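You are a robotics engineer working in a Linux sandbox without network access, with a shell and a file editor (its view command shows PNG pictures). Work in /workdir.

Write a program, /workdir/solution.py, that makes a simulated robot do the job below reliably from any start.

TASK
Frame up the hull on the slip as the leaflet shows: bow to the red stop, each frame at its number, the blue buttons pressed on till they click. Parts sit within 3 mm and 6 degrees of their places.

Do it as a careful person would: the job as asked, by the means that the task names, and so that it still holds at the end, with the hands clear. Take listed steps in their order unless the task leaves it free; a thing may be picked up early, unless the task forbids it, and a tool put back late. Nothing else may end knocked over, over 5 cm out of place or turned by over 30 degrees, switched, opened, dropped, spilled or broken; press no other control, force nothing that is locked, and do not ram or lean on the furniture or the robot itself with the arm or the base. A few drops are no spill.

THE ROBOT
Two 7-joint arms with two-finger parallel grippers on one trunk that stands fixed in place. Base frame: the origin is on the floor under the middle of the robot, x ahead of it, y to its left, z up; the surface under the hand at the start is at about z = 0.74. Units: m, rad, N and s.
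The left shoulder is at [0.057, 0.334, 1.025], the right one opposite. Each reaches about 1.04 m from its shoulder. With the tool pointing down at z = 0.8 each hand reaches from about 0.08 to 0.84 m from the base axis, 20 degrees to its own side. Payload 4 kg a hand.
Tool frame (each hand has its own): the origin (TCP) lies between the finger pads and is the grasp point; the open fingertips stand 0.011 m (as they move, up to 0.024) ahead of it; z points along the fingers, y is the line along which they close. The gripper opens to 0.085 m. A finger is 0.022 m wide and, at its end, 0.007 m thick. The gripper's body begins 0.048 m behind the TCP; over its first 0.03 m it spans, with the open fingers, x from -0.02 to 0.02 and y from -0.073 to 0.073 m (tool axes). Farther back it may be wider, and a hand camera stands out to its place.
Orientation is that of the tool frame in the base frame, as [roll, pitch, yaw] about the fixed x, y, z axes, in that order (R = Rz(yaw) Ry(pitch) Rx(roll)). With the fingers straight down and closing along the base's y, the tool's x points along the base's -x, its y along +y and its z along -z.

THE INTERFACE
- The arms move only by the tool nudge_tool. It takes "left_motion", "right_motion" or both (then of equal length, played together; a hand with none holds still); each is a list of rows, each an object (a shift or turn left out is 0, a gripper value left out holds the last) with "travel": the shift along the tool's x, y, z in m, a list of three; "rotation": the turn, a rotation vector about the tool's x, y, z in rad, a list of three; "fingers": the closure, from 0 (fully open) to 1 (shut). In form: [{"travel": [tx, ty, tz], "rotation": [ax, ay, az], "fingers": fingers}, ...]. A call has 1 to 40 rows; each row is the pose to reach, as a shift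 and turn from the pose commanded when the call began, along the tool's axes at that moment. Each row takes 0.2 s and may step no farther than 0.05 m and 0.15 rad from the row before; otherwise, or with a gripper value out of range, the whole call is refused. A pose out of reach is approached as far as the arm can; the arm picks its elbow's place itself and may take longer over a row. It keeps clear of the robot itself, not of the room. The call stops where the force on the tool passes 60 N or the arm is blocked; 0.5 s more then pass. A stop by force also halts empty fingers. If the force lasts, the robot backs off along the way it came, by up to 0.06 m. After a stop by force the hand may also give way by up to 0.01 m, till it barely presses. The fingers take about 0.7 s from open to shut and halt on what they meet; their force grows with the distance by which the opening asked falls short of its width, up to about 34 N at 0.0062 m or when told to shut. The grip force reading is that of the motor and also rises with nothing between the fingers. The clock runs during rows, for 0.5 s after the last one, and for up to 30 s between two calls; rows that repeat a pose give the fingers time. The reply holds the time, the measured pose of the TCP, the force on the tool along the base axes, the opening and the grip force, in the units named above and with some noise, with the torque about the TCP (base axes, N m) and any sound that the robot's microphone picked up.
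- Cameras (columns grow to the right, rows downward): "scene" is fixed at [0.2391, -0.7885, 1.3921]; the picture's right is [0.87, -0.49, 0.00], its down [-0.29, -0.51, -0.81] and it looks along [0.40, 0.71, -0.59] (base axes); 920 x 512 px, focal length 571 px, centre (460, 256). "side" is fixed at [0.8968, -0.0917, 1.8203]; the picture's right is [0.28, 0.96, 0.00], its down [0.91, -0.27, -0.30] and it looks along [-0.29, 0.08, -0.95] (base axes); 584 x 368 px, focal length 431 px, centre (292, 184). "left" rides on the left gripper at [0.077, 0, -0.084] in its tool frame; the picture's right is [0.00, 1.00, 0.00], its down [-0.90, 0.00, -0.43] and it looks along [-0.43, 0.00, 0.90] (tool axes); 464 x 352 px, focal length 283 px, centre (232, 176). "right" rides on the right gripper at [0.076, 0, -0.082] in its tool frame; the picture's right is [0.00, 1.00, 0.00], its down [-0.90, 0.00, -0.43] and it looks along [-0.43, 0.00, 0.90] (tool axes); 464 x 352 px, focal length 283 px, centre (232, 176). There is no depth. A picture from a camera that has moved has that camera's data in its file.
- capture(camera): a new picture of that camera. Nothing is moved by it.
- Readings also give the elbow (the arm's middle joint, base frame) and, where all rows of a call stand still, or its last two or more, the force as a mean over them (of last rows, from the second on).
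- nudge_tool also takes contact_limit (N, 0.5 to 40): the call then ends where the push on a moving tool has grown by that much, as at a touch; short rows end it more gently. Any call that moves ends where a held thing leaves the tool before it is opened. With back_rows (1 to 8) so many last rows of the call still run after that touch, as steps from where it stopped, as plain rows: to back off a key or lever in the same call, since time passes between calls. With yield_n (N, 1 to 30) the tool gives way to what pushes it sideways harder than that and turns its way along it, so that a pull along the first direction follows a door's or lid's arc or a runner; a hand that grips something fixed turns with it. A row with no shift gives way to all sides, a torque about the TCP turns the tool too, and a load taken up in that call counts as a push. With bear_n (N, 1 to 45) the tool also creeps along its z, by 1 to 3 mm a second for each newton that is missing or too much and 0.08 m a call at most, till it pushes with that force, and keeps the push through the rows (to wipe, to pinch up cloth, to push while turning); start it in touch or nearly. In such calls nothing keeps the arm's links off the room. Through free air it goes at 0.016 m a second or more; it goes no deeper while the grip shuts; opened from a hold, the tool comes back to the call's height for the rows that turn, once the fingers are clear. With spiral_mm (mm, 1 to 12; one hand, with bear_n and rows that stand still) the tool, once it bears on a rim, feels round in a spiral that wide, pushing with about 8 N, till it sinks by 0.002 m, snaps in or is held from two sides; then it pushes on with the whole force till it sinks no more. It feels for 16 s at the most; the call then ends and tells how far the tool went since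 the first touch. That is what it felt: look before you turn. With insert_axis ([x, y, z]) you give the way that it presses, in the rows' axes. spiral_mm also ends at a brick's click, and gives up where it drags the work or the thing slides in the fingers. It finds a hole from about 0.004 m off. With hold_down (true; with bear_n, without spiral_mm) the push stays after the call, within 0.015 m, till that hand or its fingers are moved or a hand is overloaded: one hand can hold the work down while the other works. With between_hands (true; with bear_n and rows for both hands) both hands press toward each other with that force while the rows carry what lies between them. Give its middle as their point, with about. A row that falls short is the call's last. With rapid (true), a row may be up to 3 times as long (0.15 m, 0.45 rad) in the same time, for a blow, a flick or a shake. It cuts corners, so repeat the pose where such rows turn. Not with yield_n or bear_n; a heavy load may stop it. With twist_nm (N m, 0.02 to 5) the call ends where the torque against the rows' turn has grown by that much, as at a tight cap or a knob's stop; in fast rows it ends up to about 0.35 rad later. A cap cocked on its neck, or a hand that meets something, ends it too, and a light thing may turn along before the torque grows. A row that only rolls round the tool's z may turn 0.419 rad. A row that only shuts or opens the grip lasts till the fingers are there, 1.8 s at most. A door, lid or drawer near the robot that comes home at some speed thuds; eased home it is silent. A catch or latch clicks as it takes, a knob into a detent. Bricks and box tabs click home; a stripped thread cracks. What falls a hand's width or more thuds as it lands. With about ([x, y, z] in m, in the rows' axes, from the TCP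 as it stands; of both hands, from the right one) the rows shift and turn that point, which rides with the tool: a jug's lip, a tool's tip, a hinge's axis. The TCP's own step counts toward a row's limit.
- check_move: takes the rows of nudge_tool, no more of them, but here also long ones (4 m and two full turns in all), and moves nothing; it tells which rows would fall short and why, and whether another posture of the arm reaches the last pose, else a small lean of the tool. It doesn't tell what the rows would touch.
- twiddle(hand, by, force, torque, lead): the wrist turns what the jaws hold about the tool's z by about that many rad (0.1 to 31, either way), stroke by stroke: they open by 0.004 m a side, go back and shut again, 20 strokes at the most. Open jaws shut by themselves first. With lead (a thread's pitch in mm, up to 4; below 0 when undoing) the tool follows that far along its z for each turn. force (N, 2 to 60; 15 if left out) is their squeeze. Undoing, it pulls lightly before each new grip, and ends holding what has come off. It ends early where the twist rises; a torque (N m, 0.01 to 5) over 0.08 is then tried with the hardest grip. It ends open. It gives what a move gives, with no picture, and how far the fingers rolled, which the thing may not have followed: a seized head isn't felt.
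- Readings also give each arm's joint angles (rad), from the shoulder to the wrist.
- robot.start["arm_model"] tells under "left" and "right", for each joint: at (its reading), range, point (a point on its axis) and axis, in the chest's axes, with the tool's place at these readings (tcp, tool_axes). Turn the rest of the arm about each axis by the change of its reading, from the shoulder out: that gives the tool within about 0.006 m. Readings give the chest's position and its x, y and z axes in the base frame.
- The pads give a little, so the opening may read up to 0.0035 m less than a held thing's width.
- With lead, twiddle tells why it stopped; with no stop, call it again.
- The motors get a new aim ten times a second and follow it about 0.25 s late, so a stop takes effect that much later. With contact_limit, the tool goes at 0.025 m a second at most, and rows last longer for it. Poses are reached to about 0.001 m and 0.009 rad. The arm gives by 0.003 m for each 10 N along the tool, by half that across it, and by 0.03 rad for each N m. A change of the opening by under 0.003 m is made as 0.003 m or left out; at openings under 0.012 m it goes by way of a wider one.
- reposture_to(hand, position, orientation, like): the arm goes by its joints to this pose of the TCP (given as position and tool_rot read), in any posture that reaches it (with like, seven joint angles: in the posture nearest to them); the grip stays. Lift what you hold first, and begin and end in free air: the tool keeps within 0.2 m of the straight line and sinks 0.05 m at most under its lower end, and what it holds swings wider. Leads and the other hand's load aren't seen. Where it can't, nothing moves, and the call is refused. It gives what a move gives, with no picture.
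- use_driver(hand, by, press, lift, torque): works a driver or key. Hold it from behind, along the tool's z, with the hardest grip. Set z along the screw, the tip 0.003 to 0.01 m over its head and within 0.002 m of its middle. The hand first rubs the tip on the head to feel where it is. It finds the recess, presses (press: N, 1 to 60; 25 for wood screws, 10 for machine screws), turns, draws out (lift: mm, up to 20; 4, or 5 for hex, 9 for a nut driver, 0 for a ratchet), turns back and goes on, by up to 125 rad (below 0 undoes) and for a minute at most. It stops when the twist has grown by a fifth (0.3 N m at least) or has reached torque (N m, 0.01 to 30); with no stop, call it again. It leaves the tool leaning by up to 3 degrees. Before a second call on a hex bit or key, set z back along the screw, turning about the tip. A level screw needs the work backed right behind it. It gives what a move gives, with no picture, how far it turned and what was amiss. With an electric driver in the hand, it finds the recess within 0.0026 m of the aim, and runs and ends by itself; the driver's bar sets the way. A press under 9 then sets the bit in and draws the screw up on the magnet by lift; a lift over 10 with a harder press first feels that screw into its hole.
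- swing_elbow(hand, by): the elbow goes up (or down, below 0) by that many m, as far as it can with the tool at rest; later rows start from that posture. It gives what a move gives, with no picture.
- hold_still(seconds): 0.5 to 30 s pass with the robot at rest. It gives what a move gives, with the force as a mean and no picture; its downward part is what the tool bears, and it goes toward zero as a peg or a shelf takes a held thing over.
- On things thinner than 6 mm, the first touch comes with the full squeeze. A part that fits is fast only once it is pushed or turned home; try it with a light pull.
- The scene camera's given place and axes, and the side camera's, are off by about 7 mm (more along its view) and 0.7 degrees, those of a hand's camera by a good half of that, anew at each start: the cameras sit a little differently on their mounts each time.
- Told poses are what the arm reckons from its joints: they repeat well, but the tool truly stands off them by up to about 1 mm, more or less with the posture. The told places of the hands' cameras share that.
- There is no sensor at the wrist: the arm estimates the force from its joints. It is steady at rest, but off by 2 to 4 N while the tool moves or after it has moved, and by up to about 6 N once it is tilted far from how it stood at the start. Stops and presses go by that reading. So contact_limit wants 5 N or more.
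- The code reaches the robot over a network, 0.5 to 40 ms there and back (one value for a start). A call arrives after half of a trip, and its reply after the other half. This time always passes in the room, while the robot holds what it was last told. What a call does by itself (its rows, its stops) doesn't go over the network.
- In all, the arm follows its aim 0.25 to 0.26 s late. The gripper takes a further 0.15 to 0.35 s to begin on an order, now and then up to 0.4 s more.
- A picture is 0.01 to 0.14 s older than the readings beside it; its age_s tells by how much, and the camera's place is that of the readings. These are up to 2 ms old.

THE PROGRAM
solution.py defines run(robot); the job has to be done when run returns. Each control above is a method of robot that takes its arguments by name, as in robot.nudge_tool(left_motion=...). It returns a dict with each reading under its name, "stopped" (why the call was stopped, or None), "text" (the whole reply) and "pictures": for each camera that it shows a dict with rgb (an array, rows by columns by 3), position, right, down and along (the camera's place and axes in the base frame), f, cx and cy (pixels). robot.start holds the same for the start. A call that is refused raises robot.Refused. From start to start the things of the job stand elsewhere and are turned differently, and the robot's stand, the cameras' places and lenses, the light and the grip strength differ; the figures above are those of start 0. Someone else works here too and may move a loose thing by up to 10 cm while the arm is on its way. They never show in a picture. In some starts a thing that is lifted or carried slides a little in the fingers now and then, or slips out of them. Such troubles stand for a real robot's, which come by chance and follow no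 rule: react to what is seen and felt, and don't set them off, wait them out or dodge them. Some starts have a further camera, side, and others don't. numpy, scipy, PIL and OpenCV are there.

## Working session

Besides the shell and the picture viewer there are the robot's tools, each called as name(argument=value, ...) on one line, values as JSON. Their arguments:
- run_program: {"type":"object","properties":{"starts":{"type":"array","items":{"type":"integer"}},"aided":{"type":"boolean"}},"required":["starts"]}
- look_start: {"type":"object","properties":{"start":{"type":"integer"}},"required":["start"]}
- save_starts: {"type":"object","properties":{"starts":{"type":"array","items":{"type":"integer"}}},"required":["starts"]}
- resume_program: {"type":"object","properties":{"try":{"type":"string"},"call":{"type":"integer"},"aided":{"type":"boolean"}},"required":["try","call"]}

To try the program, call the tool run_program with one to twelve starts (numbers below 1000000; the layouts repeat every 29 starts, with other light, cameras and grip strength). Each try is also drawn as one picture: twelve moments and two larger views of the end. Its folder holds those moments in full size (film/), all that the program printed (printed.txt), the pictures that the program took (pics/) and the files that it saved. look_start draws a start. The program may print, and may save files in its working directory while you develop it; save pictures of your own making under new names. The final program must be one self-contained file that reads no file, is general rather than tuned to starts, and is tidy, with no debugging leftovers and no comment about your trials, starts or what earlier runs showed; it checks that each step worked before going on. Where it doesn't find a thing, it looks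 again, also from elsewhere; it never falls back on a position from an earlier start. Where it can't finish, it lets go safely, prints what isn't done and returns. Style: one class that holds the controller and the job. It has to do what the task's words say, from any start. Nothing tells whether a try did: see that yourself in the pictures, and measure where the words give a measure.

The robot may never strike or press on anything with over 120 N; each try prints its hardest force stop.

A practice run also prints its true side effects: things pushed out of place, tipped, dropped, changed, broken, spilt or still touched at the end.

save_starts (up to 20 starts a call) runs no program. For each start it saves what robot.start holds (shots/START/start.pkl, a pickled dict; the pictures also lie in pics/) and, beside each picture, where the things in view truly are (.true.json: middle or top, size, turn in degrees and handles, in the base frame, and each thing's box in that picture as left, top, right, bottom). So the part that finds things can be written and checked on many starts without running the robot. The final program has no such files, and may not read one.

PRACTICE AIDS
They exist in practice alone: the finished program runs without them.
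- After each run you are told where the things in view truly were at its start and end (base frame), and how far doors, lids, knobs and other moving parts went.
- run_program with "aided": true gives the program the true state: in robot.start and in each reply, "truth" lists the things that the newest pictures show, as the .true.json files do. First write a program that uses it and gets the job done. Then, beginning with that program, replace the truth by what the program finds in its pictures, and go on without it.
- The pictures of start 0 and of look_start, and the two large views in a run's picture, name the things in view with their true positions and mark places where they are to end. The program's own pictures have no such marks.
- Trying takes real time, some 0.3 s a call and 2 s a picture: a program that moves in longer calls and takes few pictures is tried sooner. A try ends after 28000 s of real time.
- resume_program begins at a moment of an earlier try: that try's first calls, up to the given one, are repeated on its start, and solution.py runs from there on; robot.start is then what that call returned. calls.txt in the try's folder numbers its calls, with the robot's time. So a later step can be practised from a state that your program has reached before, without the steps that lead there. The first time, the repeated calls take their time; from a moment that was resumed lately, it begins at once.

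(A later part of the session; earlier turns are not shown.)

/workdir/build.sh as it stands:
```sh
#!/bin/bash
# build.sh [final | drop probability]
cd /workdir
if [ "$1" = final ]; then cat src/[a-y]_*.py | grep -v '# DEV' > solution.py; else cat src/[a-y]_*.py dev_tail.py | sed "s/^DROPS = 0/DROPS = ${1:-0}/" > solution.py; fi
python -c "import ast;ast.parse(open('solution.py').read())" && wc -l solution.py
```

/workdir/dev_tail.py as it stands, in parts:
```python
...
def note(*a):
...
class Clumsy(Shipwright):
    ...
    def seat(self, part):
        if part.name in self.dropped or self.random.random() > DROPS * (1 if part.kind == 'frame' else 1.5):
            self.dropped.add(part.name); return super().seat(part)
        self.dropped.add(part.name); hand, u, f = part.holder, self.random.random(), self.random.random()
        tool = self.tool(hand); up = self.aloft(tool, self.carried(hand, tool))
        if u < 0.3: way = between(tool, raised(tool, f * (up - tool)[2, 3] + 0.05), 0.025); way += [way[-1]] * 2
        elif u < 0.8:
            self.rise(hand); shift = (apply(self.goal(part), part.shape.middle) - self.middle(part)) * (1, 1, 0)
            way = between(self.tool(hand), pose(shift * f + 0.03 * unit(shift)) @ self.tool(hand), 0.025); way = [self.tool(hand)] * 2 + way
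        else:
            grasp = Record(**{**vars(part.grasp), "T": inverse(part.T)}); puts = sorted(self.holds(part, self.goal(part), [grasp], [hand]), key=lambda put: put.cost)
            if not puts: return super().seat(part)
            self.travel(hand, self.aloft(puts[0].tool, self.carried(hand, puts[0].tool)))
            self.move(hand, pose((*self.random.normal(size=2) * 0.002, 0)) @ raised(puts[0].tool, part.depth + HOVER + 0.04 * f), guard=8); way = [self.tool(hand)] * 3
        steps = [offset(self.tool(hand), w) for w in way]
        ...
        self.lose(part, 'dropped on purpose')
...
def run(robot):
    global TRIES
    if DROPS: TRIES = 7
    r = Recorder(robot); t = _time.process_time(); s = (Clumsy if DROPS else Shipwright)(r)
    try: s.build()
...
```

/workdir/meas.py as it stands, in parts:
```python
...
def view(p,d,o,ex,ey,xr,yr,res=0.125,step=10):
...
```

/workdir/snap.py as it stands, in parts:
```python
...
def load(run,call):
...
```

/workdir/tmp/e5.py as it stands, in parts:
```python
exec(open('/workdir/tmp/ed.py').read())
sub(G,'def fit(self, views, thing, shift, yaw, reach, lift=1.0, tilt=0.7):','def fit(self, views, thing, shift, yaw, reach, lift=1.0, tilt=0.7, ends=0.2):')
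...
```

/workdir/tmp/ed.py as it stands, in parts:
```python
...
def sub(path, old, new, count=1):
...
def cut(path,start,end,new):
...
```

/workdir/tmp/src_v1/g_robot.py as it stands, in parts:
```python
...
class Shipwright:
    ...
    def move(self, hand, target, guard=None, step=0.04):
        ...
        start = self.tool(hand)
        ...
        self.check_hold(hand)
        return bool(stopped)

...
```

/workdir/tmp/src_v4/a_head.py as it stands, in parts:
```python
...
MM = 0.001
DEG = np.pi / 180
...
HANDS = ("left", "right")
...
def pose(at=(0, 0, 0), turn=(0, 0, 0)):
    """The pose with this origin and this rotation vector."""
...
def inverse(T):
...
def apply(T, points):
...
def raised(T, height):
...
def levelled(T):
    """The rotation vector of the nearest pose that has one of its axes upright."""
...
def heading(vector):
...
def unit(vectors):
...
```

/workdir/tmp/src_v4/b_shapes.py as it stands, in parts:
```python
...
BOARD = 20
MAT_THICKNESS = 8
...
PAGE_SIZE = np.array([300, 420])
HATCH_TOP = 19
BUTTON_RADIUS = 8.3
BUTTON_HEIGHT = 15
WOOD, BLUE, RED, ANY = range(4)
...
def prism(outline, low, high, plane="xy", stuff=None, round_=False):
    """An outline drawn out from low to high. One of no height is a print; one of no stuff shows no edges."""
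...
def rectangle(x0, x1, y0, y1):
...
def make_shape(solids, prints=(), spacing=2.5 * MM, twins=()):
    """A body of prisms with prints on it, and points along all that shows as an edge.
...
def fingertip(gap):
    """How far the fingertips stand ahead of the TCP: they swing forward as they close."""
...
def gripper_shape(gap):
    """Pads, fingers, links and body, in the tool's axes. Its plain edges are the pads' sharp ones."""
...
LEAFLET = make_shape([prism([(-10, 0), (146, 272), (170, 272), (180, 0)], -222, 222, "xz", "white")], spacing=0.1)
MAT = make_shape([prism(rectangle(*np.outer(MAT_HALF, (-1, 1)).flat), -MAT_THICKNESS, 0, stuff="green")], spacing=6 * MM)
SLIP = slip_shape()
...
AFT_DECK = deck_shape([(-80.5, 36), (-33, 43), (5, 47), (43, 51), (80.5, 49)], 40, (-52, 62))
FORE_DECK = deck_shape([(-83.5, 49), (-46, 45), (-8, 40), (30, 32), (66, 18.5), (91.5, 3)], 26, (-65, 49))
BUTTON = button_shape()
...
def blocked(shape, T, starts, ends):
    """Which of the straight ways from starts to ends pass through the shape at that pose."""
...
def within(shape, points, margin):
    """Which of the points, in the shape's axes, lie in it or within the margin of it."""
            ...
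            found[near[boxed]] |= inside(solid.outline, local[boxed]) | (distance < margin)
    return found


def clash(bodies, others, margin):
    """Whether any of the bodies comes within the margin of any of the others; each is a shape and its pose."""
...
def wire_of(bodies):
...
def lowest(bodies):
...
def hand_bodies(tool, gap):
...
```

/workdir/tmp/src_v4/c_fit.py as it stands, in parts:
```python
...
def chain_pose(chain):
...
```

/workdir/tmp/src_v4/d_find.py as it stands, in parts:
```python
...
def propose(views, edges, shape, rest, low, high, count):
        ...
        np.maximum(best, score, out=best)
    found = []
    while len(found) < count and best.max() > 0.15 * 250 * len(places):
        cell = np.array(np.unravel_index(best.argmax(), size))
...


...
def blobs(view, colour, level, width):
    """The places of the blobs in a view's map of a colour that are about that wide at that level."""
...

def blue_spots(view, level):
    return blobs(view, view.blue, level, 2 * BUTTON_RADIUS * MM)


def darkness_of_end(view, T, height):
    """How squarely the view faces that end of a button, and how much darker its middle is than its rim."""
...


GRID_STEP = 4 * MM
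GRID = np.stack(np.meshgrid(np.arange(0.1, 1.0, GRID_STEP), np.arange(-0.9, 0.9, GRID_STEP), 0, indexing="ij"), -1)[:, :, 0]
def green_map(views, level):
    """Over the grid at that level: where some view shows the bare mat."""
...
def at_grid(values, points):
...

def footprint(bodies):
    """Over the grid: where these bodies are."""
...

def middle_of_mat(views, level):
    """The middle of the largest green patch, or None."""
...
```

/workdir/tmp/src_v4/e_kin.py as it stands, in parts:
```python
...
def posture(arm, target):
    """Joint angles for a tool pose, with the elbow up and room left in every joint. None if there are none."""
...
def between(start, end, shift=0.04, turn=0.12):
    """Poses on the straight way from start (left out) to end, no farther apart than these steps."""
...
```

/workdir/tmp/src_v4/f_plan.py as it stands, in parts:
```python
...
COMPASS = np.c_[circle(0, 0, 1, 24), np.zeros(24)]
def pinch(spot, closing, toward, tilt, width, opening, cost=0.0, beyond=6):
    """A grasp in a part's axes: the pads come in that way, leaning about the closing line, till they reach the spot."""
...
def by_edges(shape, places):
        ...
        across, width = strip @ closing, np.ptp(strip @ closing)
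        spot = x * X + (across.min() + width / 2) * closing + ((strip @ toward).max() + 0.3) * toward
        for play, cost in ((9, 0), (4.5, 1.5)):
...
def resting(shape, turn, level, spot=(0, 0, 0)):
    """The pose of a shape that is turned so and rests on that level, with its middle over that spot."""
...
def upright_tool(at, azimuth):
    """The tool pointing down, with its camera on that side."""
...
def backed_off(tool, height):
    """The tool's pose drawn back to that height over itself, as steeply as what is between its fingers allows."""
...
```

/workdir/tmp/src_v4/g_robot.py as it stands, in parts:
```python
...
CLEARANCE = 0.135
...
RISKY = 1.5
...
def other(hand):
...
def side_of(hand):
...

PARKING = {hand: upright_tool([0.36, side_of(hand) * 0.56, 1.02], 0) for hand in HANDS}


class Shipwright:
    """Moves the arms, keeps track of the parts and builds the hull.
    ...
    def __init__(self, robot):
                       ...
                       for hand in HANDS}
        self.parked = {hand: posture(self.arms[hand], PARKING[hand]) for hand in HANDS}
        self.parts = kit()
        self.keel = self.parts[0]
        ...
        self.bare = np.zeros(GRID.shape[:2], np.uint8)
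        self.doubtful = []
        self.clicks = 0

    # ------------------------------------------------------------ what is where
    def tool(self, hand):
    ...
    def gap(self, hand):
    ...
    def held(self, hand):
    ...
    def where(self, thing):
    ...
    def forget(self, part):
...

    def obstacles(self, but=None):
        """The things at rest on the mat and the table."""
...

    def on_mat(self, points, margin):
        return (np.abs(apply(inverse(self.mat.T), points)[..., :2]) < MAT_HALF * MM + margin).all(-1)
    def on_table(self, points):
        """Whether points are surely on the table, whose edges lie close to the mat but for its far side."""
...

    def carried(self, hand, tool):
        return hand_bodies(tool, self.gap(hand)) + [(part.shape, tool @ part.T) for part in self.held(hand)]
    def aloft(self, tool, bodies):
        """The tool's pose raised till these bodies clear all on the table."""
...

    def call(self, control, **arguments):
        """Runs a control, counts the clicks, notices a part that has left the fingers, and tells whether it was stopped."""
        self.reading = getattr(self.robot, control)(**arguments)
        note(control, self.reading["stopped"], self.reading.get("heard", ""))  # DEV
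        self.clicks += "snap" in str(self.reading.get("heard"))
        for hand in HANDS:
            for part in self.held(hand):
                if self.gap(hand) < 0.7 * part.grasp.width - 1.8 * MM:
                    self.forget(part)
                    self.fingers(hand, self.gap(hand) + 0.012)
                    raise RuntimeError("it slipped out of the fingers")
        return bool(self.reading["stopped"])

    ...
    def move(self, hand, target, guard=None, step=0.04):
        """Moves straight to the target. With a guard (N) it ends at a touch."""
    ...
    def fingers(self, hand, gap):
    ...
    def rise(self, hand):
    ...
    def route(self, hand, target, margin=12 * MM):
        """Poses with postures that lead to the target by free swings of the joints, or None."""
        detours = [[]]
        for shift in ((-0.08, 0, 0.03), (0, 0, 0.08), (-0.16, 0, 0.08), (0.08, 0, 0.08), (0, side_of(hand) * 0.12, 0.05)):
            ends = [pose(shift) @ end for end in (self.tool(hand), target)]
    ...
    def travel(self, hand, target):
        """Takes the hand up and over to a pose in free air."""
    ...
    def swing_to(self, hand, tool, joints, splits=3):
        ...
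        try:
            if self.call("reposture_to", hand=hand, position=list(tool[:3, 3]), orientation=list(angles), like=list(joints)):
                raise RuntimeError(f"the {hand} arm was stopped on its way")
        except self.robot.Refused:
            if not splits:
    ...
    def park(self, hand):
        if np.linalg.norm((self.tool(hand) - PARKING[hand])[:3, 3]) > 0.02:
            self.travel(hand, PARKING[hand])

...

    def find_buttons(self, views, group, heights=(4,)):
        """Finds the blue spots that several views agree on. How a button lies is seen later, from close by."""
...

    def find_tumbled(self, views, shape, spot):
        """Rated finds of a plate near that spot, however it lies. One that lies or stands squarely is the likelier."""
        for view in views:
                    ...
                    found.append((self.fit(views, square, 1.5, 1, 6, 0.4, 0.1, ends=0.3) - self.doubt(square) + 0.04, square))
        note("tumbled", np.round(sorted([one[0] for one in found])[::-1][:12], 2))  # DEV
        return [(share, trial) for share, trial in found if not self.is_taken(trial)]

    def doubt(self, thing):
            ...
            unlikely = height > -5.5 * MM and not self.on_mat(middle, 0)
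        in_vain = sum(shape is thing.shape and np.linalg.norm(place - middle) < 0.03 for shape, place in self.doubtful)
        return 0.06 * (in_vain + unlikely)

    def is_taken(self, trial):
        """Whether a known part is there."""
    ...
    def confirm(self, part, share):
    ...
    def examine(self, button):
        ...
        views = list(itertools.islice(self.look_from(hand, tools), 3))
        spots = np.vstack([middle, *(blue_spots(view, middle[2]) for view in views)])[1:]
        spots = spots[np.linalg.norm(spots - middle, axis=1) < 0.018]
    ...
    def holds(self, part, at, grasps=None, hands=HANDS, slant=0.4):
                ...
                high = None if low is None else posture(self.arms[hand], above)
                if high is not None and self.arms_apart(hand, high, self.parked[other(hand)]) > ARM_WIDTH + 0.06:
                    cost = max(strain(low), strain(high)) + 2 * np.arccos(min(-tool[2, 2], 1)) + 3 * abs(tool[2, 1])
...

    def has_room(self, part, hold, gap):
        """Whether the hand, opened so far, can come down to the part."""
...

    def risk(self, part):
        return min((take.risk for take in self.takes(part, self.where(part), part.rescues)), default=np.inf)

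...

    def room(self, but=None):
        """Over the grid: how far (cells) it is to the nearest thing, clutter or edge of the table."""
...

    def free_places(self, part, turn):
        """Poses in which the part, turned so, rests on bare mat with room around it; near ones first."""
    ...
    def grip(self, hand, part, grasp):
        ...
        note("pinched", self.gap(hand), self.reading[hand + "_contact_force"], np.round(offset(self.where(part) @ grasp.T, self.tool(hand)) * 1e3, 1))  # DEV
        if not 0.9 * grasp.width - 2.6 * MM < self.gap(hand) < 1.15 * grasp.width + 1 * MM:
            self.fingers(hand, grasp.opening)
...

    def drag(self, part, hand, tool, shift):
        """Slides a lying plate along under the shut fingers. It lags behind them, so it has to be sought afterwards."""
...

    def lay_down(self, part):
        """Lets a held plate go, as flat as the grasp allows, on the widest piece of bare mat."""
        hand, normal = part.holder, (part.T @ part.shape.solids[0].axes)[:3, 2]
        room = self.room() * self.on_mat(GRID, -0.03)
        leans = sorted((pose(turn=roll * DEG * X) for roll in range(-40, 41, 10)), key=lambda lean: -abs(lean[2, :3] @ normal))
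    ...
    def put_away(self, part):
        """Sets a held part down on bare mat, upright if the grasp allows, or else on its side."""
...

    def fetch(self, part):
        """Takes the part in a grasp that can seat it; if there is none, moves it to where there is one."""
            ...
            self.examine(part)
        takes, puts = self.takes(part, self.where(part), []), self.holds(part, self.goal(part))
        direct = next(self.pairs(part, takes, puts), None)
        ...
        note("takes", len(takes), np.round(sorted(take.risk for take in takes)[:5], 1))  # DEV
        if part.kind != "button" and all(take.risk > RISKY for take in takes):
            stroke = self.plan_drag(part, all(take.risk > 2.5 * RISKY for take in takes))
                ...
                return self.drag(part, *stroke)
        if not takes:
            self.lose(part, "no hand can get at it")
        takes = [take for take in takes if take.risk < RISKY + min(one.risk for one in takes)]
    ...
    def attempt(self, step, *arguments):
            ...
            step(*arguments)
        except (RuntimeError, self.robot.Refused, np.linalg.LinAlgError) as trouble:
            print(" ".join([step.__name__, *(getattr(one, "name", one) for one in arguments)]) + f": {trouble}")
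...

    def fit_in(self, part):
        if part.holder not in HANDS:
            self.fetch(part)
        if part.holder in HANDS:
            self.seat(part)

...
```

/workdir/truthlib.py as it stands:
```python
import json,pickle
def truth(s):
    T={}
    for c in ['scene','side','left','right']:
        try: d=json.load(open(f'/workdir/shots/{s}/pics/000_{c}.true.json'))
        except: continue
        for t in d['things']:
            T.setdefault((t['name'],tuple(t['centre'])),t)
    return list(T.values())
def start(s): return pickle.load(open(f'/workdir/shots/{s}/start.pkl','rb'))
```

```bash
cd /workdir && cat > tmp/e1.py <<'E'
exec(open('/workdir/tmp/ed.py').read())
# wall and parking
sub(B,'''MAT = make_shape(''','''WALL = make_shape([prism(rectangle(-400, 400, 690, 750), 0, 600, stuff="blue")], spacing=0.1)
MAT = make_shape(''')
sub(G,'''PARKING = {hand: upright_tool([0.36, side_of(hand) * 0.56, 1.02], 0) for hand in HANDS}


''','''def approach(tool, gap):
    """The hand at a pose and on its way down to it."""
    return [body for height in (0, 0.02, 0.05) for body in hand_bodies(backed_off(tool, height), gap)]


''')
sub(G,'''        self.parked = {hand: posture(self.arms[hand], PARKING[hand]) for hand in HANDS}
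''','')
sub(G,'''        self.doubtful = []
''','''        self.doubtful = []
        self.barred = []
''')
cut(G,'    def obstacles(self, but=None):','    def on_mat(','''    def obstacles(self, *but):
        """The things at rest on the mat and the table, and the wall at the table's left end."""
        things = [thing for thing in self.things()[1:] if thing.holder not in HANDS and not any(thing is one for one in but)]
        return [(thing.shape, self.where(thing)) for thing in things] + [(LEAFLET, self.leaflet.T), (WALL, self.mat.T)]

''')
sub(G,'''    def carried(self, hand, tool):''','''    def floor(self, points):
        return self.level - MAT_THICKNESS * MM * ~self.on_mat(points, 2 * MM)

    def parking(self, hand):
        return upright_tool([0.36, min(side_of(hand) * 0.56, self.mat.T[1, 3] + 0.57), 1.02], 0)

    def carried(self, hand, tool):''')
sub(G,'''        if np.linalg.norm((self.tool(hand) - PARKING[hand])[:3, 3]) > 0.02:
            self.travel(hand, PARKING[hand])''','''        if np.linalg.norm((self.tool(hand) - self.parking(hand))[:3, 3]) > 0.02:
            self.travel(hand, self.parking(hand))''')
sub(G,'''        found = []
        for twin, grasp in itertools.product(part.shape.twins''','''        found, parked = [], {hand: posture(self.arms[hand], self.parking(hand)) for hand in HANDS}
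        for twin, grasp in itertools.product(part.shape.twins''')
sub(G,'self.parked[other(hand)]','parked[other(hand)]')
# slips and force stops
cut(G,'    def call(self, control','        for hand in HANDS:\n            for part in self.held(hand):\n                if self.gap','''    def call(self, control, **arguments):
        """Runs a control and tells whether it was stopped. Counts clicks and notices a part that has slipped out."""
        self.reading = getattr(self.robot, control)(**arguments)
        note(control, self.reading["stopped"], self.reading.get("heard", ""))  # DEV
        self.clicks += "snap" in str(self.reading.get("heard"))
        stopped = self.reading["stopped"]
        if "left the tool" in str(stopped):
            self.reading = self.robot.hold_still(seconds=1)
''')
sub(G,'''        return bool(self.reading["stopped"])''','''        return bool(stopped)''')
sub(G,'''        detours = [[]]
''','''        if any(np.abs(target - tool).max() < 0.03 for tool in self.barred):
            return None
        detours = [[]]
''')
sub(G,'''like=list(joints)):
                raise''','''like=list(joints)):
                self.barred += [tool] * ("force" in str(self.reading["stopped"]))
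                raise''')
# buttons
cut(G,'    def find_buttons(self','    def find_tumbled','''    def blue_spots(self, view, level):
        """Where a view shows blue spots that may be buttons at that level, but for those drawn on the leaflet."""
        spots, camera = blobs(view, view.blue, level, 2 * BUTTON_RADIUS * MM), inverse(chain_pose(view.chain))[:3, 3]
        drawn = blocked(LEAFLET, self.leaflet.T, spots + 0.015 * unit(spots - camera), camera)
        return spots[self.on_mat(spots, 0.15) & ~drawn]

    def find_buttons(self, views, group, heights=(4,)):
        """Finds the blue spots that several views agree on. How a button lies is seen later, from close by."""
        found = []
        for height in heights:
            spots = np.vstack([self.blue_spots(view, self.level + height * MM) for view in views])
            for near in np.linalg.norm(spots[:, None] - spots, axis=2) < 0.011:
                middle = spots[near].mean(0)
                in_slip = within(SLIP, apply(inverse(self.slip.T), middle[None]), 0.015 * (height < BOARD))[0]
                scatter = np.linalg.norm(spots[near].std(0)) / 0.005
                votes = near.sum() * (1 - 0.8 * in_slip) - scatter - 2 * self.sought_in_vain(BUTTON, middle)
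                found.append((votes, Record(shape=BUTTON, T=pose(middle - BUTTON.middle), holder=None)))
        for votes, trial in sorted(found, key=lambda one: -one[0]):
            waiting = [part for part in group if part.T is None]
            if waiting and not self.is_taken(trial) and (votes > 1.3 or len(heights) == 1):
                waiting[0].T = trial.T
                note("  found", waiting[0].name, f"{votes:.1f}", self.middle(trial))  # DEV

''')
cut(D,'def blue_spots(view','def darkness_of_end','')
sub(G,'''        spots = np.vstack([middle, *(blue_spots(view, middle[2]) for view in views)])[1:]''','''        if not views:
            self.confirm(button, 0)
        spots = np.vstack([self.blue_spots(view, middle[2]) for view in views])''')
sub(G,'''        in_vain = sum(shape is thing.shape and np.linalg.norm(place - middle) < 0.03 for shape, place in self.doubtful)
        return 0.06 * (in_vain + unlikely)
''','''        return 0.06 * (self.sought_in_vain(thing.shape, middle) + unlikely)

    def sought_in_vain(self, shape, middle):
        return sum(one is shape and np.linalg.norm(place - middle) < 0.03 for one, place in self.doubtful)
''')
# decks the right way up
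sub(G,'''        note("tumbled",''','''        if shape in (AFT_DECK, FORE_DECK):
            found = [(share - 0.12 * (trial.T[2, 2] < 0), trial) for share, trial in found]
        note("tumbled",''')
sub(G,'''except (RuntimeError, self.robot.Refused, np.linalg.LinAlgError) as''','''except (RuntimeError, ValueError, IndexError, cv2.error, self.robot.Refused) as''')
sub(G,'''if not 0.9 * grasp.width - 2.6 * MM < self.gap(hand)''','''if not grasp.width - min(0.1 * grasp.width + 2.6 * MM, 6 * MM) < self.gap(hand)''')
E
python tmp/e1.py && cat tmp/ed.py && grep -n "shape in\|Record(" src/b_shapes.py | head
```

```text
import sys
def sub(path, old, new, count=1):
    s=open(path).read()
    if s.count(old)<1 or (count==1 and s.count(old)>1): print('!!',path,s.count(old),repr(old[:70])); return
    open(path,'w').write(s.replace(old,new))
def cut(path,start,end,new):
    s=open(path).read(); i=s.index(start); j=s.index(end,i+len(start)); open(path,'w').write(s[:i]+new+s[j:])
A,B,C,D,E,F,G=['/workdir/src/'+n+'.py' for n in 'a_head b_shapes c_fit d_find e_kin f_plan g_robot'.split()]
34:    return Record(outline=outline, low=low * MM, high=high * MM, axes=PLANES[plane], stuff=stuff,
91:    shape = Record(solids=solids, corners=corners, wire=wire, middle=(corners.min(0) + corners.max(0)) / 2,
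```

```bash
cd /workdir && cat > tmp/e2.py <<'E'
exec(open('/workdir/tmp/ed.py').read())
sub(B,'690, 750), 0, 600, stuff="blue")','690, 900), 0, 600, stuff="grey")')
sub(G,'''        if shape in (AFT_DECK, FORE_DECK):
            found = [(share - 0.12 * (trial.T[2, 2] < 0), trial) for share, trial in found]
        note("tumbled", np.round(sorted([one[0] for one in found])[::-1][:12], 2))  # DEV
        return [(share, trial) for share, trial in found if not self.is_taken(trial)]''','''        note("tumbled", np.round(sorted([one[0] for one in found])[::-1][:12], 2))  # DEV
        hatch = 0.12 * (len(shape.solids) > 1)
        return [(share + hatch * (trial.T[2, 2] > 0), trial) for share, trial in found if not self.is_taken(trial)]''')
sub(G,'''"""Rated finds of a plate near that spot, however it lies. One that lies or stands squarely is the likelier."""''',
'''"""Rated finds of a plate near that spot, however it lies. One that lies or stands squarely is the likelier,
        and so is a deck that shows its hatch."""''')
cut(G,'    def has_room(self','    def risk(self','''    def has_room(self, part, hold, gap, gone=()):
        """Whether the hand, opened so far, can come down to the part, if those other parts are gone."""
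        if gap not in hold.room:
            points = wire_of(hand_bodies(hold.tool, gap))
            hold.room[gap] = ((points[:, 2] > self.floor(points) - 0.8 * MM).all()
                              and not clash(approach(hold.tool, gap), self.obstacles(part, *gone), 1.5 * MM))
        return hold.room[gap]

    def bare_around(self, part):
        """Over the grid: where the mat is bare, as seen or because the part lies right on it."""
        wire = apply(self.where(part), part.shape.wire)
        return self.bare | footprint([wire[wire[:, 2] < self.level + 0.007]])

    def clutter(self, points, bare):
        """About how many of the points are as low as the parts' stands, and over a piece of mat that is not bare."""
        points = points[(points[:, 2] < self.level + STAND_HEIGHT * MM) & self.on_mat(points, -5 * MM)]
        return np.sum(1 - at_grid(cv2.blur(np.float32(bare), (3, 3)), points))

    def takes(self, part, rescues, gone=()):
        """The holds that have room to take the part. Clutter under the fingers and a failed try are risks."""
        found, bare = self.holds(part, self.where(part), rescues + part.grasps, slant=0.75), self.bare_around(part)
        found = [take for take in found if self.has_room(part, take, take.grasp.opening, gone)]
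        for take in found:
            again = sum(np.abs(take.tool - tool).max() < 0.02 for tool in part.tried)
            beside = sum(np.linalg.norm((take.tool - tool)[:3, 3]) < 0.012 for tool in part.tried)
            clutter = self.clutter(apply(take.tool, gripper_shape(take.grasp.opening).wire), bare)
            take.risk = np.log1p(clutter) + 2 * again + 0.6 * beside
            take.cost += take.grasp.cost + take.risk
        return found

''')
sub(G,'self.takes(part, self.where(part), part.rescues)','self.takes(part, part.rescues)',2)
sub(G,'self.takes(part, self.where(part), [])','self.takes(part, [])')
cut(G,'    def room(self, but=None):','    def free_places','''    def room(self, part):
        """Over the grid: how far (cells) it is to the nearest other thing, clutter or edge of the table."""
        taken = footprint([wire_of([body]) for body in self.obstacles(part)])
        free = (self.bare_around(part) | ~self.on_mat(GRID, 0)) * self.on_table(GRID) * (1 - taken)
        return cv2.distanceTransform(free.astype(np.uint8), cv2.DIST_L2, 3)

    def blocker(self, part):
        """A loose part that has to go before this one can be taken safely, or None. None that it lies on."""
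        def bears(one):
            touching = clash([(part.shape, part.T)], [(one.shape, one.T)], 2 * MM)
            return touching and self.middle(one)[2] < self.middle(part)[2]

        loose = [one for one in self.parts if one is not part and one.T is not None and one.holder is None]
        loose = [one for one in loose if not bears(one) and self.takes(one, [])]
        ways = []
        for take in self.takes(part, part.rescues, loose):
            hand = approach(take.tool, take.grasp.opening)
            blockers = [one for one in loose if clash(hand, [(one.shape, one.T)], 1.5 * MM)]
            if blockers and take.risk < RISKY:
                ways.append((take.cost + 3 * len(blockers), blockers[0]))
        return min(ways, key=lambda way: way[0], default=(0, None))[1]

    def slides(self, part):
        """The shifts by which a lying plate can slide to where fingers have room at its edges, the shortest first."""
        if abs((part.T @ part.shape.solids[0].axes)[2, 2]) < 0.8:
            return
        obstacles, bare, wire = self.obstacles(part), self.bare_around(part), apply(part.T, part.shape.wire)
        flat = resting(part.shape, levelled(part.T), self.floor(self.middle(part)), self.middle(part))
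        holds = [hold for hold in self.holds(part, flat, part.rescues) if hold.tool[2, 2] < -0.99 and hold.grasp.cost < 1.5]
        ways, wire = list(COMPASS), wire[wire[:, 2] < self.level + 0.007]
        for distance in np.arange(0.01, 0.16, 0.01):
            ways = [way for way in ways if self.clutter(wire + distance * way, bare) < self.clutter(wire, bare) + 2
                    and self.can_shift(part, distance * way)]
            for shift in distance * np.array(ways):
                hands = (hand_bodies(pose(shift) @ hold.tool, hold.grasp.opening) for hold in holds)
                if any(self.clutter(wire_of(hand[:1]), bare) < 1 and not clash(hand, obstacles, 6 * MM) for hand in hands):
                    yield shift

    def shoves(self, part):
        """The shifts that bring a plate into the open, the best first."""
        room, wire = self.room(part), apply(part.T, part.shape.wire)
        shifts = [0.03 * way for way in COMPASS if self.can_shift(part, 0.01 * way)]
        return sorted(shifts, key=lambda shift: -at_grid(room, wire + shift).clip(0, 12).mean())

    def can_shift(self, part, shift):
        """Whether the part stays on the table and runs into nothing that it does not touch now."""
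        before, after = ([(part.shape, pose(way + 2 * MM * Z) @ part.T)] for way in (0 * shift, shift))
        return (self.on_table(self.middle(part) + shift + 0.03 * unit(shift))
                and not any(clash(after, [body], 0) and not (body[0] is LEAFLET and clash(before, [body], 0))
                            for body in self.obstacles(part) + [(MAT, self.mat.T)]))

    def plan_push(self, part, shifts):
        """For the first of the shifts that can be made: a hand, the pose from which the back of its shut fingers
        pushes the plate by its rim, and how far they go."""
        wire, bare, obstacles = apply(part.T, part.shape.wire), self.bare_around(part), self.obstacles(part)
        for shift, aside, depth, side in itertools.product(shifts, (0, -12, 12, -24, 24), (3, -1), (1, -1)):
            way, across = unit(shift), np.cross(Z, unit(shift))
            rim = wire[np.abs((wire - self.middle(part)) @ across - aside * MM) < 0.011]
            if len(rim) == 0:
                continue
            rim = rim[rim @ way < np.min(rim @ way) + 3 * MM]
            tip = self.middle(part) + aside * MM * across
            tip, stroke = tip + ((rim[0] - tip) @ way - 0.018) * way, shift + 0.015 * way
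            tip[2] = max(rim[:, 2].min() - depth * MM, self.floor(np.linspace(tip - 0.012 * way, tip + stroke)).max() + MM)
            tool = upright_tool(tip + fingertip(0) * Z, heading(way) / DEG + side * 90)
            tools = [tool, *between(tool, pose(stroke) @ tool, 0.008)]
            hands = [hand_bodies(one, 0) for one in tools]
            if (tip[2] < rim[:, 2].max() - 1.5 * MM
                    and not any(np.linalg.norm((tool - tried)[:3, 3]) < 5 * MM for tried in part.tried)
                    and all(self.clutter(wire_of(hand[:1]), bare) < 1 for hand in hands)
                    and not clash(approach(tool, 0), [(part.shape, part.T), *obstacles], 1.5 * MM)
                    and not any(clash(hand, obstacles, 1.5 * MM) for hand in hands)):
                for hand in sorted(HANDS, key=lambda hand: -side_of(hand) * tip[1]):
                    if all(posture(self.arms[hand], one) is not None for one in (raised(tool, CLEARANCE), tool, tools[-1])):
                        return hand, tool, stroke
        return None

''')
cut(G,'    def drag(self','    def lay_down','''    def push(self, part, hand, tool, stroke):
        """Pushes a plate along with the shut fingers. It may turn on the way, so it has to be sought afterwards."""
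        note("push", part.name, hand, stroke, self.middle(part))  # DEV
        part.tried.append(tool)
        self.park(other(hand))
        self.travel(hand, self.aloft(tool, hand_bodies(tool, 0)))
        self.fingers(hand, 0)
        if not self.move(hand, raised(tool, 0.012), guard=8):
            if self.move(hand, tool, guard=5, step=2 * MM):
                self.move(hand, raised(self.tool(hand), 2 * MM))
            self.move(hand, pose(stroke) @ self.tool(hand), guard=9, step=5 * MM)
            note("pushed", (self.tool(hand) - tool)[:3, 3], self.reading[hand + "_contact_force"])  # DEV
            self.move(hand, pose(-6 * MM * unit(stroke)) @ self.tool(hand))
        self.forget(part)
        part.near = part.near + 0.6 * stroke
        self.rise(hand)

''')
sub(G,'room = self.room() * self.on_mat','room = self.room(part) * self.on_mat')
cut(G,'        if part.kind != "button" and all(take.risk > RISKY','        if not takes:\n            self.lose','''        if all(take.risk > RISKY for take in takes) and self.make_room(part, takes):
            return
''')
sub(G,'''    def fetch(self, part):''','''    def make_room(self, part, takes):
        """Pushes a plate clear, or takes away what stands by a part that is hard to get. Tells whether it did."""
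        plate = part.kind != "button"
        push = plate and self.plan_push(part, list(itertools.islice(self.slides(part), 30)))
        blocker = None if push else self.blocker(part)
        if blocker:
            note("blocker", blocker.name)  # DEV
            self.take(blocker, min(self.takes(blocker, []), key=lambda take: take.cost))
            self.put_away(blocker)
            return True
        if plate and not push and all(take.risk > 2 * RISKY for take in takes):
            push = self.plan_push(part, self.shoves(part)[:10])
        if push:
            self.push(part, *push)
        return bool(push)

    def fetch(self, part):''')
sub(G,'''    def fit_in(self, part):
''','''    def fit_in(self, part):
        for held in self.held("left") + self.held("right"):
            if held is not part:
                self.put_away(held)
''')
cut(D,'def footprint(bodies):','def middle_of_mat','''def footprint(clouds):
    """Over the grid: the patches that these sets of points span."""
    covered = np.zeros(GRID.shape[:2], np.uint8)
    for points in filter(len, clouds):
        cells = np.rint((points - GRID[0, 0])[:, 1::-1] / GRID_STEP).astype(np.int32)
        cv2.fillConvexPoly(covered, cv2.convexHull(np.ascontiguousarray(cells)), 1)
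    return covered


''')
sub(B,'HATCH_TOP = 19\n','HATCH_TOP = 19\nSTAND_HEIGHT = 12.5\n')
cut(F,'''        spot = x * X + (across.min()''','''    return found


def by_faces''','''        for depth, play, cost in ((4, 9, 0), (0.3, 9, 0.4), (0.3, 4.5, 1.8)):
            spot = x * X + (across.min() + width / 2) * closing + ((strip @ toward).max() + depth) * toward
            cost += abs(x) / 100 + abs(roll) / 30
            found += [pinch(spot, side * closing, toward, tilt, width, width + play, cost)
                      for side in (1, -1) for tilt in (0, -20, 20) if width < 76]
''')
E
python tmp/e2.py && ./build.sh && cat lib.py | head -20 && cat > t30.py <<'E'
exec(open('snap.py').read())
import os
VERB=False
for a in sys.argv[1:]:
    run,call=a.split(':'); s,part,views,spot,log=load(run,int(call))
    f=f'tmp/found_{run}_{call}.pkl'
    if not os.path.exists(f):
        s.bare |= green_map(views, s.level)
        found=sorted(s.find_tumbled(views,part.shape,spot),key=lambda o:-o[0]); pickle.dump((found[0][1].T,s.bare),open(f,'wb'))
    part.T,s.bare=pickle.load(open(f,'rb')); part.holder=None; t=time.time()
    tk=s.takes(part,part.rescues); print(a,part.name,s.middle(part),'takes',len(tk),np.round(sorted(k.risk for k in tk)[:4],1),f'{time.time()-t:.0f}s'); t=time.time()
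    sl=list(itertools.islice(s.slides(part),30)); p=s.plan_push(part,sl); print('   slides',len(sl),p and (p[0],p[1][:3,3],p[2]),f'{time.time()-t:.0f}s'); t=time.time()
    b=s.blocker(part); print('   blocker',b and b.name,f'{time.time()-t:.0f}s'); t=time.time()
    p=s.plan_push(part,s.shoves(part)[:10]); print('   shove',p and (p[0],p[1][:3,3],p[2]),f'{time.time()-t:.0f}s',flush=True)
E
OMP_NUM_THREADS=1 python t30.py 020_start230:389 020_start230:570 020_start241:245 019_start203:307 019_start203:121 019_start192:1007
```

```text
2290 solution.py
import glob as _g, pickle, sys, time
for _f in sorted(_g.glob('/workdir/src/[a-y]_*.py')):
    exec(compile(open(_f).read(),_f,'exec'),globals())
np.set_printoptions(suppress=True,linewidth=200,precision=3)
from sheet import sheet
def draw(view,each,scale=3,box=None,flip=True,gamma=0.8):
    im=(255*(view.rgb[...,::-1]/255.)**gamma).astype('u1')
    im=cv2.resize(im,None,fx=scale,fy=scale,interpolation=cv2.INTER_CUBIC)
    allp=[]
    for e in each:
        if e.seen.view is not view: continue
        px=edge_geometry(e.seen,e.index,[])[0]; allp.append(px)
        for p,a in zip(px,e.agree):
            q=((p+0.5)*scale-0.5)*16
            cv2.circle(im,(int(q[0]),int(q[1])),20,(0,255,255) if a>0.35 else (255,0,255) if a>0.12 else (0,0,255),-1,cv2.LINE_AA,4)
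    if box=='auto' and allp:
        p=np.vstack(allp); lo=np.maximum(p.min(0)-12,0).astype(int); hi=(p.max(0)+12).astype(int); box=(lo[0],lo[1],hi[0],hi[1])
    if box and box!='auto': im=im[box[1]*scale:box[3]*scale,box[0]*scale:box[2]*scale]
    return im[::-1,::-1].copy() if flip else im
def tool_of(read,h):
020_start230:389 frame 5 [0.585 0.281 0.761] takes 6 [1.2 1.8 1.8 1.9] 1s
   slides 30 ('left', array([0.525, 0.247, 0.795]), array([0.048, 0.027, 0.   ])) 1s
   blocker None 6s
   shove ('left', array([0.535, 0.232, 0.796]), array([0.032, 0.032, 0.   ])) 0s
020_start230:570 frame 6 [0.448 0.137 0.766] takes 118 [0. 0. 0. 0.] 3s
   slides 30 ('left', array([0.389, 0.137, 0.788]), array([0.025, 0.   , 0.   ])) 2s
   blocker None 5s
   shove ('left', array([0.437, 0.18 , 0.789]), array([ 0.012, -0.043,  0.   ])) 0s
020_start241:245 frame 4 [0.546 0.368 0.76 ] takes 0 [] 1s
   slides 0 None 0s
   blocker frame 7 5s
   shove ('left', array([0.607, 0.368, 0.785]), array([-0.045,  0.   ,  0.   ])) 0s
019_start203:307 frame 4 [0.764 0.24  0.744] takes 0 [] 1s
   slides 0 None 0s
   blocker None 5s
   shove None 0s
019_start203:121 frame 1 [0.612 0.261 0.773] takes 0 [] 0s
   slides 0 None 0s
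   blocker None 6s
   shove ('left', array([0.665, 0.261, 0.798]), array([-0.045,  0.   ,  0.   ])) 0s
019_start192:1007 port stringer [ 0.411 -0.095  0.75 ] takes 0 [] 9s
   slides 17 None 5s
   blocker starboard stringer 12s
   shove None 0s
```

```bash
cd /workdir && cat > t31.py <<'E'
exec(open('snap.py').read())
VERB=False
run,call=sys.argv[1].split(':'); s,part,views,spot,log=load(run,int(call))
part.T,s.bare=pickle.load(open(f'tmp/found_{run}_{call}.pkl','rb')); part.holder=None
print([int(heading(w)/DEG) for w in COMPASS if s.can_shift(part,0.01*w)])
print(np.round(apply(inverse(s.leaflet.T),apply(part.T,part.shape.corners))[::5]*1e3))
loose=[one for one in s.parts if one is not part and one.T is not None and one.holder is None]
print([(o.name,len(s.takes(o,[]))) for o in loose])
tk=s.takes(part,part.rescues,loose); print(len(tk),sorted(round(t.risk,1) for t in tk)[:5])
E
OMP_NUM_THREADS=1 python t31.py 019_start203:307; OMP_NUM_THREADS=1 python t31.py 019_start203:121
```

```text
[0, 14, 29, 45, 59, 74, 90, 105, 119, 135, -135, -120, -105, -90, -75, -60, -45, -30, -15]
[[ 50. 239.   6.]
 [ 56. 234.   6.]
 [ 11. 207.   6.]
 [  2. 218.   6.]
 [ -7. 281.   6.]
 [  8. 254.   6.]
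 [ 41. 226.   2.]
 [ 69. 215.   2.]
 [  6. 215.   2.]
 [ -7. 223.   2.]
 [ 14. 271.   2.]
 [ 20. 265.   2.]]
[('frame 5', 7), ('frame 6', 11), ('frame 7', 6), ('frame 8', 11), ('port stringer', 245), ('starboard stringer', 324), ('aft deck', 24), ('fore deck', 10), ('aft button', 108), ('fore button', 125)]
0 []
[0, 14, 29, 45, 59, 74, 90, 105, 119, 135, 149, 165, 180, -165, -150, -15]
[[-165.  284.   58.]
 [-133.  280.    8.]
 [-125.  279.    8.]
 [ -93.  276.   58.]
 [-138.  277.    8.]
 [-127.  275.   11.]
 [ -94.  272.   52.]]
[('frame 2', 6), ('frame 3', 14), ('frame 4', 8), ('frame 5', 0), ('frame 6', 10), ('frame 7', 6), ('frame 8', 10), ('port stringer', 253), ('starboard stringer', 324), ('aft deck', 24), ('fore deck', 10), ('aft button', 108), ('fore button', 125)]
64 [np.float64(0.0), np.float64(0.0), np.float64(0.0), np.float64(0.0), np.float64(0.0)]
```

```bash
cd /workdir && cat > tmp/e3.py <<'E'
exec(open('/workdir/tmp/ed.py').read())
cut(G,'    def slides(self','    def can_shift','''    def slides(self, part):
        """The shifts by which a lying plate can slide to where fingers have room at its edges, the shortest first."""
        if abs((part.T @ part.shape.solids[0].axes)[2, 2]) < 0.8:
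            return
        obstacles, bare, wire = self.obstacles(part), self.bare_around(part), apply(part.T, part.shape.wire)
        flat = resting(part.shape, levelled(part.T), self.floor(self.middle(part)), self.middle(part))
        holds = [(flat @ twin @ grasp.T, grasp) for twin in part.shape.twins for grasp in part.rescues]
        holds = [(tool, grasp.opening) for tool, grasp in holds if tool[2, 2] < -0.99 and grasp.cost < 1.5]
        ways, wire = list(COMPASS), wire[wire[:, 2] < self.level + 0.007]

        def will_do(tool, gap):
            bodies = hand_bodies(tool, gap)
            return (self.clutter(wire_of(bodies[:1]), bare) < 1 and not clash(bodies, obstacles, 6 * MM)
                    and self.hand_for([tool, raised(tool, CLEARANCE)]))

        for distance in np.arange(0.01, 0.16, 0.01):
            ways = [way for way in ways if self.can_shift(part, distance * way)
                    and self.clutter(wire + distance * way, bare) < self.clutter(wire, bare) + 2]
            for shift in distance * np.array(ways):
                if any(will_do(pose(shift) @ tool, gap) for tool, gap in holds):
                    yield shift

    def shoves(self, part):
        """The shifts that bring a plate farther into the open, the best first."""
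        room, wire = self.room(part), apply(part.T, part.shape.wire)
        gains = [np.mean(at_grid(room, wire + 0.03 * way).clip(0, 12) - at_grid(room, wire).clip(0, 12)) for way in COMPASS]
        return [0.03 * COMPASS[k] for k in np.argsort(gains)[::-1] if gains[k] > -0.3 and self.can_shift(part, 0.01 * COMPASS[k])]

    def hand_for(self, tools):
        """A hand that reaches all of these poses, or None."""
        hands = sorted(HANDS, key=lambda hand: -side_of(hand) * tools[0][1, 3])
        return next((hand for hand in hands if all(posture(self.arms[hand], tool) is not None for tool in tools)), None)

''')
cut(G,'    def plan_push(self','    def free_places','''    def pushers(self, part, shift):
        """Poses from which the back of the shut fingers meets a plate's rim, upright or leaning for a longer reach."""
        wire, middle, way = apply(part.T, part.shape.wire), self.middle(part), unit(shift)
        for lean, aside, depth, side in itertools.product((0, 25), (0, -12, 12, -24, 24), (3, -1), (90, -90)):
            tip = middle + aside * MM * np.cross(Z, way)
            rim = wire[np.abs((wire - tip) @ np.cross(Z, way)) < 0.011]
            if len(rim):
                rim = rim[rim @ way < np.min(rim @ way) + 3 * MM]
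                tip = tip + ((rim[0] - tip) @ way - 0.019) * way
                floor = self.floor(np.linspace(tip - 0.012 * way, tip + shift + 0.025 * way)).max()
                height = max(rim[:, 2].min() - depth * MM, floor + MM)
                tool = pose(tip, -lean * DEG * Y) @ upright_tool(fingertip(0) * Z, heading(way) / DEG + side)
                if height < rim[:, 2].max() - 1.5 * MM:
                    yield raised(tool, height - lowest(hand_bodies(tool, 0)))

    def plan_push(self, part, shifts):
        """For the first of the shifts that can be made: the hand, the pose that it starts from, and its stroke."""
        bare, obstacles = self.bare_around(part), self.obstacles(part)
        for shift in shifts:
            stroke = shift + 0.016 * unit(shift)
            for tool in self.pushers(part, shift):
                tools = [tool, *between(tool, pose(stroke) @ tool, 0.008)]
                if (not any(np.linalg.norm((tool - tried)[:3, 3]) < 5 * MM for tried in part.tried)
                        and not clash(approach(tool, 0), [(part.shape, part.T), *obstacles], 1.5 * MM)
                        and all(self.clutter(wire_of(hand[:1]), bare) < 1 and not clash(hand, obstacles, 1.5 * MM)
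                                for hand in (hand_bodies(one, 0) for one in tools))):
                    hand = self.hand_for([tool, tools[-1], raised(tool, CLEARANCE)])
                    if hand:
                        return hand, tool, stroke
        return None

''')
sub(G,'self.plan_push(part, list(itertools.islice(self.slides(part), 30)))','self.plan_push(part, itertools.islice(self.slides(part), 40))')
sub(G,'self.shoves(part)[:10]','self.shoves(part)')
E
python tmp/e3.py && sed -i 's/shoves(part)\[:10\]/shoves(part)/; s/slides(part),30/slides(part),40/' t30.py && OMP_NUM_THREADS=1 python t30.py 020_start230:389 020_start230:570 020_start241:245 019_start203:307 019_start203:121 019_start192:1007; ls runs/019_start19*/snap* runs/019_start203/snap* runs/020*/snap* | wc -l
```

```text
020_start230:389 frame 5 [0.585 0.281 0.761] takes 6 [1.2 1.8 1.8 1.9] 1s
   slides 40 ('left', array([0.524, 0.246, 0.795]), array([0.048, 0.028, 0.   ])) 0s
   blocker None 6s
   shove ('left', array([0.535, 0.231, 0.796]), array([0.033, 0.033, 0.   ])) 0s
020_start230:570 frame 6 [0.448 0.137 0.766] takes 118 [0. 0. 0. 0.] 3s
   slides 40 ('left', array([0.388, 0.137, 0.788]), array([0.026, 0.   , 0.   ])) 0s
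   blocker None 5s
   shove ('left', array([0.436, 0.181, 0.789]), array([ 0.012, -0.044,  0.   ])) 0s
020_start241:245 frame 4 [0.546 0.368 0.76 ] takes 0 [] 1s
   slides 0 None 0s
   blocker frame 7 5s
   shove ('left', array([0.608, 0.368, 0.785]), array([-0.046,  0.   ,  0.   ])) 0s
019_start203:307 frame 4 [0.764 0.24  0.744] takes 0 [] 1s
   slides 14 None 3s
   blocker None 5s
   shove None 0s
019_start203:121 frame 1 [0.612 0.261 0.773] takes 0 [] 0s
   slides 0 None 0s
   blocker None 5s
   shove ('left', array([0.666, 0.261, 0.798]), array([-0.046,  0.   ,  0.   ])) 0s
019_start192:1007 port stringer [ 0.411 -0.095  0.75 ] takes 0 [] 10s
   slides 17 None 3s
   blocker starboard stringer 13s
   shove ('right', array([ 0.397, -0.241,  0.772]), array([0.012, 0.044, 0.   ])) 0s
102
```

```bash
cd /workdir && cat plan_all.py | head -70
```

```text
exec(open('rp.py').read())
from truthlib import start
VERB=False
class R:
    class Refused(Exception): pass
def setup(n):
    r=R(); r.start=start(n); s=Shipwright(r); tr=truth(n)
    def get(name): 
        out=[]
        for t in tr:
            if t['name']==name and not any(np.linalg.norm(np.array(t['centre'])-o['centre'])<0.005 for o in out): out.append(t)
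        return out
    sl=get('building slip')[0]
    s.slip.T=pose((*sl['centre'][:2],0.7677),sl['yaw']*DEG*Z)
    # mat from frames grid
    fr=get('hull frame'); kc=get('keel')[0]['centre']
    s.mat.T=pose((kc[0]+0.036,kc[1]+0.003,0.7477))
    st=[make_view(p) for p in r.start['pictures'].values()]
    for v in st: v.chain=[inverse(v.told)]
    s.find_leaflet(st)
    def place(p,t,extra=0):
        flat=t['foot_top_z'][1]-t['foot_top_z'][0]<0.01
        turn=pose(turn=(t['yaw']+extra)*DEG*Z)
        if flat: turn=turn@pose(turn=90*DEG*X)
        p.T=pose(t['centre'])@turn@pose(-p.shape.middle)
    place(s.keel,get('keel')[0])
    for t in fr:
        w=round(max(t['size'][:2])*1000); p=s.parts[1+FRAME_WIDTHS.index(w)]; place(p,t,90)
    for p,t in zip(s.parts[9:11],get('stringer')): place(p,t)
    for p,name in zip(s.parts[11:13],('aft deck','fore deck')): place(p,get(name)[0])
    for p,t in zip(s.parts[13:],get('deck button')):
        if abs(t['tilt'])>45: p.T=pose(t['centre'],-90*DEG*Y)@pose(-BUTTON.middle)
        else: place(p,t)
    s.bare=s.on_mat(GRID.reshape(-1,3)+s.level*Z,0).reshape(GRID.shape[:2]).astype('u1')
    for p in [s.slip]+s.parts:
        if p.T is None: continue
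        w=apply(p.T,p.shape.corners)[:,:2]; c=np.rint((w-GRID[0,0,:2])/GRID_STEP).astype('i4')[:,::-1]
        cv2.fillConvexPoly(s.bare,cv2.convexHull(np.ascontiguousarray(c)),0)
    return s
def tilt(T): return np.arccos(np.clip(-T[2,2],-1,1))/DEG
if __name__=='__main__':
  for n in map(int,sys.argv[1:]):
    s=setup(n); out=[]; t0=time.time()
    for p in s.parts:
        if p.T is None: out.append(p.name+':unseen'); 
        else:
          for step in range(3):
            takes,puts=s.takes(p,s.where(p),[]),s.holds(p,s.goal(p))
            d=next(s.pairs(p,takes,puts),None)
            if d:
                if max(tilt(d[0].tool),tilt(d[1].tool))>5 or d[0].cost+d[1].cost>1.5 or step: out.append(f"{p.name}:{d[0].hand[0]} {tilt(d[0].tool):.0f}/{tilt(d[1].tool):.0f} c{d[0].cost+d[1].cost:.1f}")
                break
            takes=s.takes(p,s.where(p),p.rescues); h=None if p.kind=='button' else s.plan_handover(p,takes,puts)
            if h: out.append(f"{p.name}:HAND {h[0].hand[0]} {tilt(h[0].tool):.0f}"); break
            t1=time.time(); dd=s.plan_set_down(p,takes,puts)
            if dd is None: out.append(f"{p.name}:NONE takes {len(takes)} puts {len(puts)}"); break
            out.append(f"{p.name}:SET {dd[0].hand[0]} {tilt(dd[0].tool):.0f}/{tilt(dd[1].tool):.0f} z{dd[1].at[2,2]:.0f} {time.time()-t1:.0f}s"); p.T=dd[1].at
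        p.T,p.holder=p.seat,('slip' if p is s.keel else 'keel')
    print(n,f"{time.time()-t0:.0f}s",np.round(offset(s.mat.T,s.leaflet.T)[[0,1,5]]*1e3),' | '.join(out),flush=True)
```

```bash
cd /workdir && sed -i 's/s.takes(p,s.where(p),/s.takes(p,/g' plan_all.py && (OMP_NUM_THREADS=1 python plan_all.py $(seq 0 14) > tmp/pa1.txt 2>&1 & OMP_NUM_THREADS=1 python plan_all.py $(seq 15 28) > tmp/pa2.txt 2>&1; wait); cat tmp/pa1.txt tmp/pa2.txt | sed -E 's/frame /f/g; s/starboard stringer/ss/g; s/port stringer/ps/g; s/ button/B/g' | grep -E "NONE|HAND|Trace|Error|SET" | cut -c1-260 | sed -E 's/[a-z0-9A-Z ]+:[lr] [0-9]+\/[0-9]+ c[0-9.]+( \|)?//g'; wc -l tmp/pa?.txt
```

```text
6 14s [ 203.   61. -116.] foreB:SET r 0/0 z0 2s |
9 15s [186.  -4.  -4.] ps:HAND r 20 |
14 15s [211. -13.  18.] foreB:SET r 0/0 z0 3s |
17 13s [216. -92.  62.] foreB:SET l 22/8 z0 2s |
18 15s [229.   7. 162.] aftB:SET r 8/8 z0 1s | foreB:SET r 8/8 z0 1s |
26 14s [ 207.   57. -127.] aftB:SET l 8/8 z0 2s |
  15 tmp/pa1.txt
  14 tmp/pa2.txt
  29 total
```

```bash
cd /workdir && python - <<'E'
from truthlib import truth
import numpy as np
o=[]
for n in range(29):
    k=[t for t in truth(n) if t['name']=='keel'][0]['centre']; o.append(f"{n}:({k[0]+0.036:.2f},{k[1]:.2f})")
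print(' '.join(o))
E
sed -i 's/hand, u, f = part.holder, self.random.random(), self.random.random()/hand, u, f = part.holder, self.random.random() ** (1.7 if part.kind == "frame" else 1), self.random.random()/; s/DROPS \* (1 if part.kind == .frame. else 1.5)/DROPS * (1 if part.kind == "frame" else 0.6)/; s/if DROPS: TRIES = 7/if DROPS: TRIES = 9/' dev_tail.py && ./build.sh 0.65
```

```text
0:(0.57,0.01) 1:(0.41,0.12) 2:(0.57,0.06) 3:(0.41,0.01) 4:(0.57,0.01) 5:(0.57,0.11) 6:(0.41,-0.04) 7:(0.52,0.11) 8:(0.41,0.01) 9:(0.52,0.06) 10:(0.57,0.06) 11:(0.46,0.01) 12:(0.46,-0.03) 13:(0.52,-0.04) 14:(0.52,0.01) 15:(0.57,0.01) 16:(0.52,0.11) 17:(0.46,0.01) 18:(0.46,-0.09) 19:(0.57,0.01) 20:(0.52,0.06) 21:(0.57,0.06) 22:(0.46,0.11) 23:(0.57,0.06) 24:(0.46,0.01) 25:(0.52,0.11) 26:(0.41,-0.04) 27:(0.52,0.06) 28:(0.57,0.06)
2306 solution.py
```

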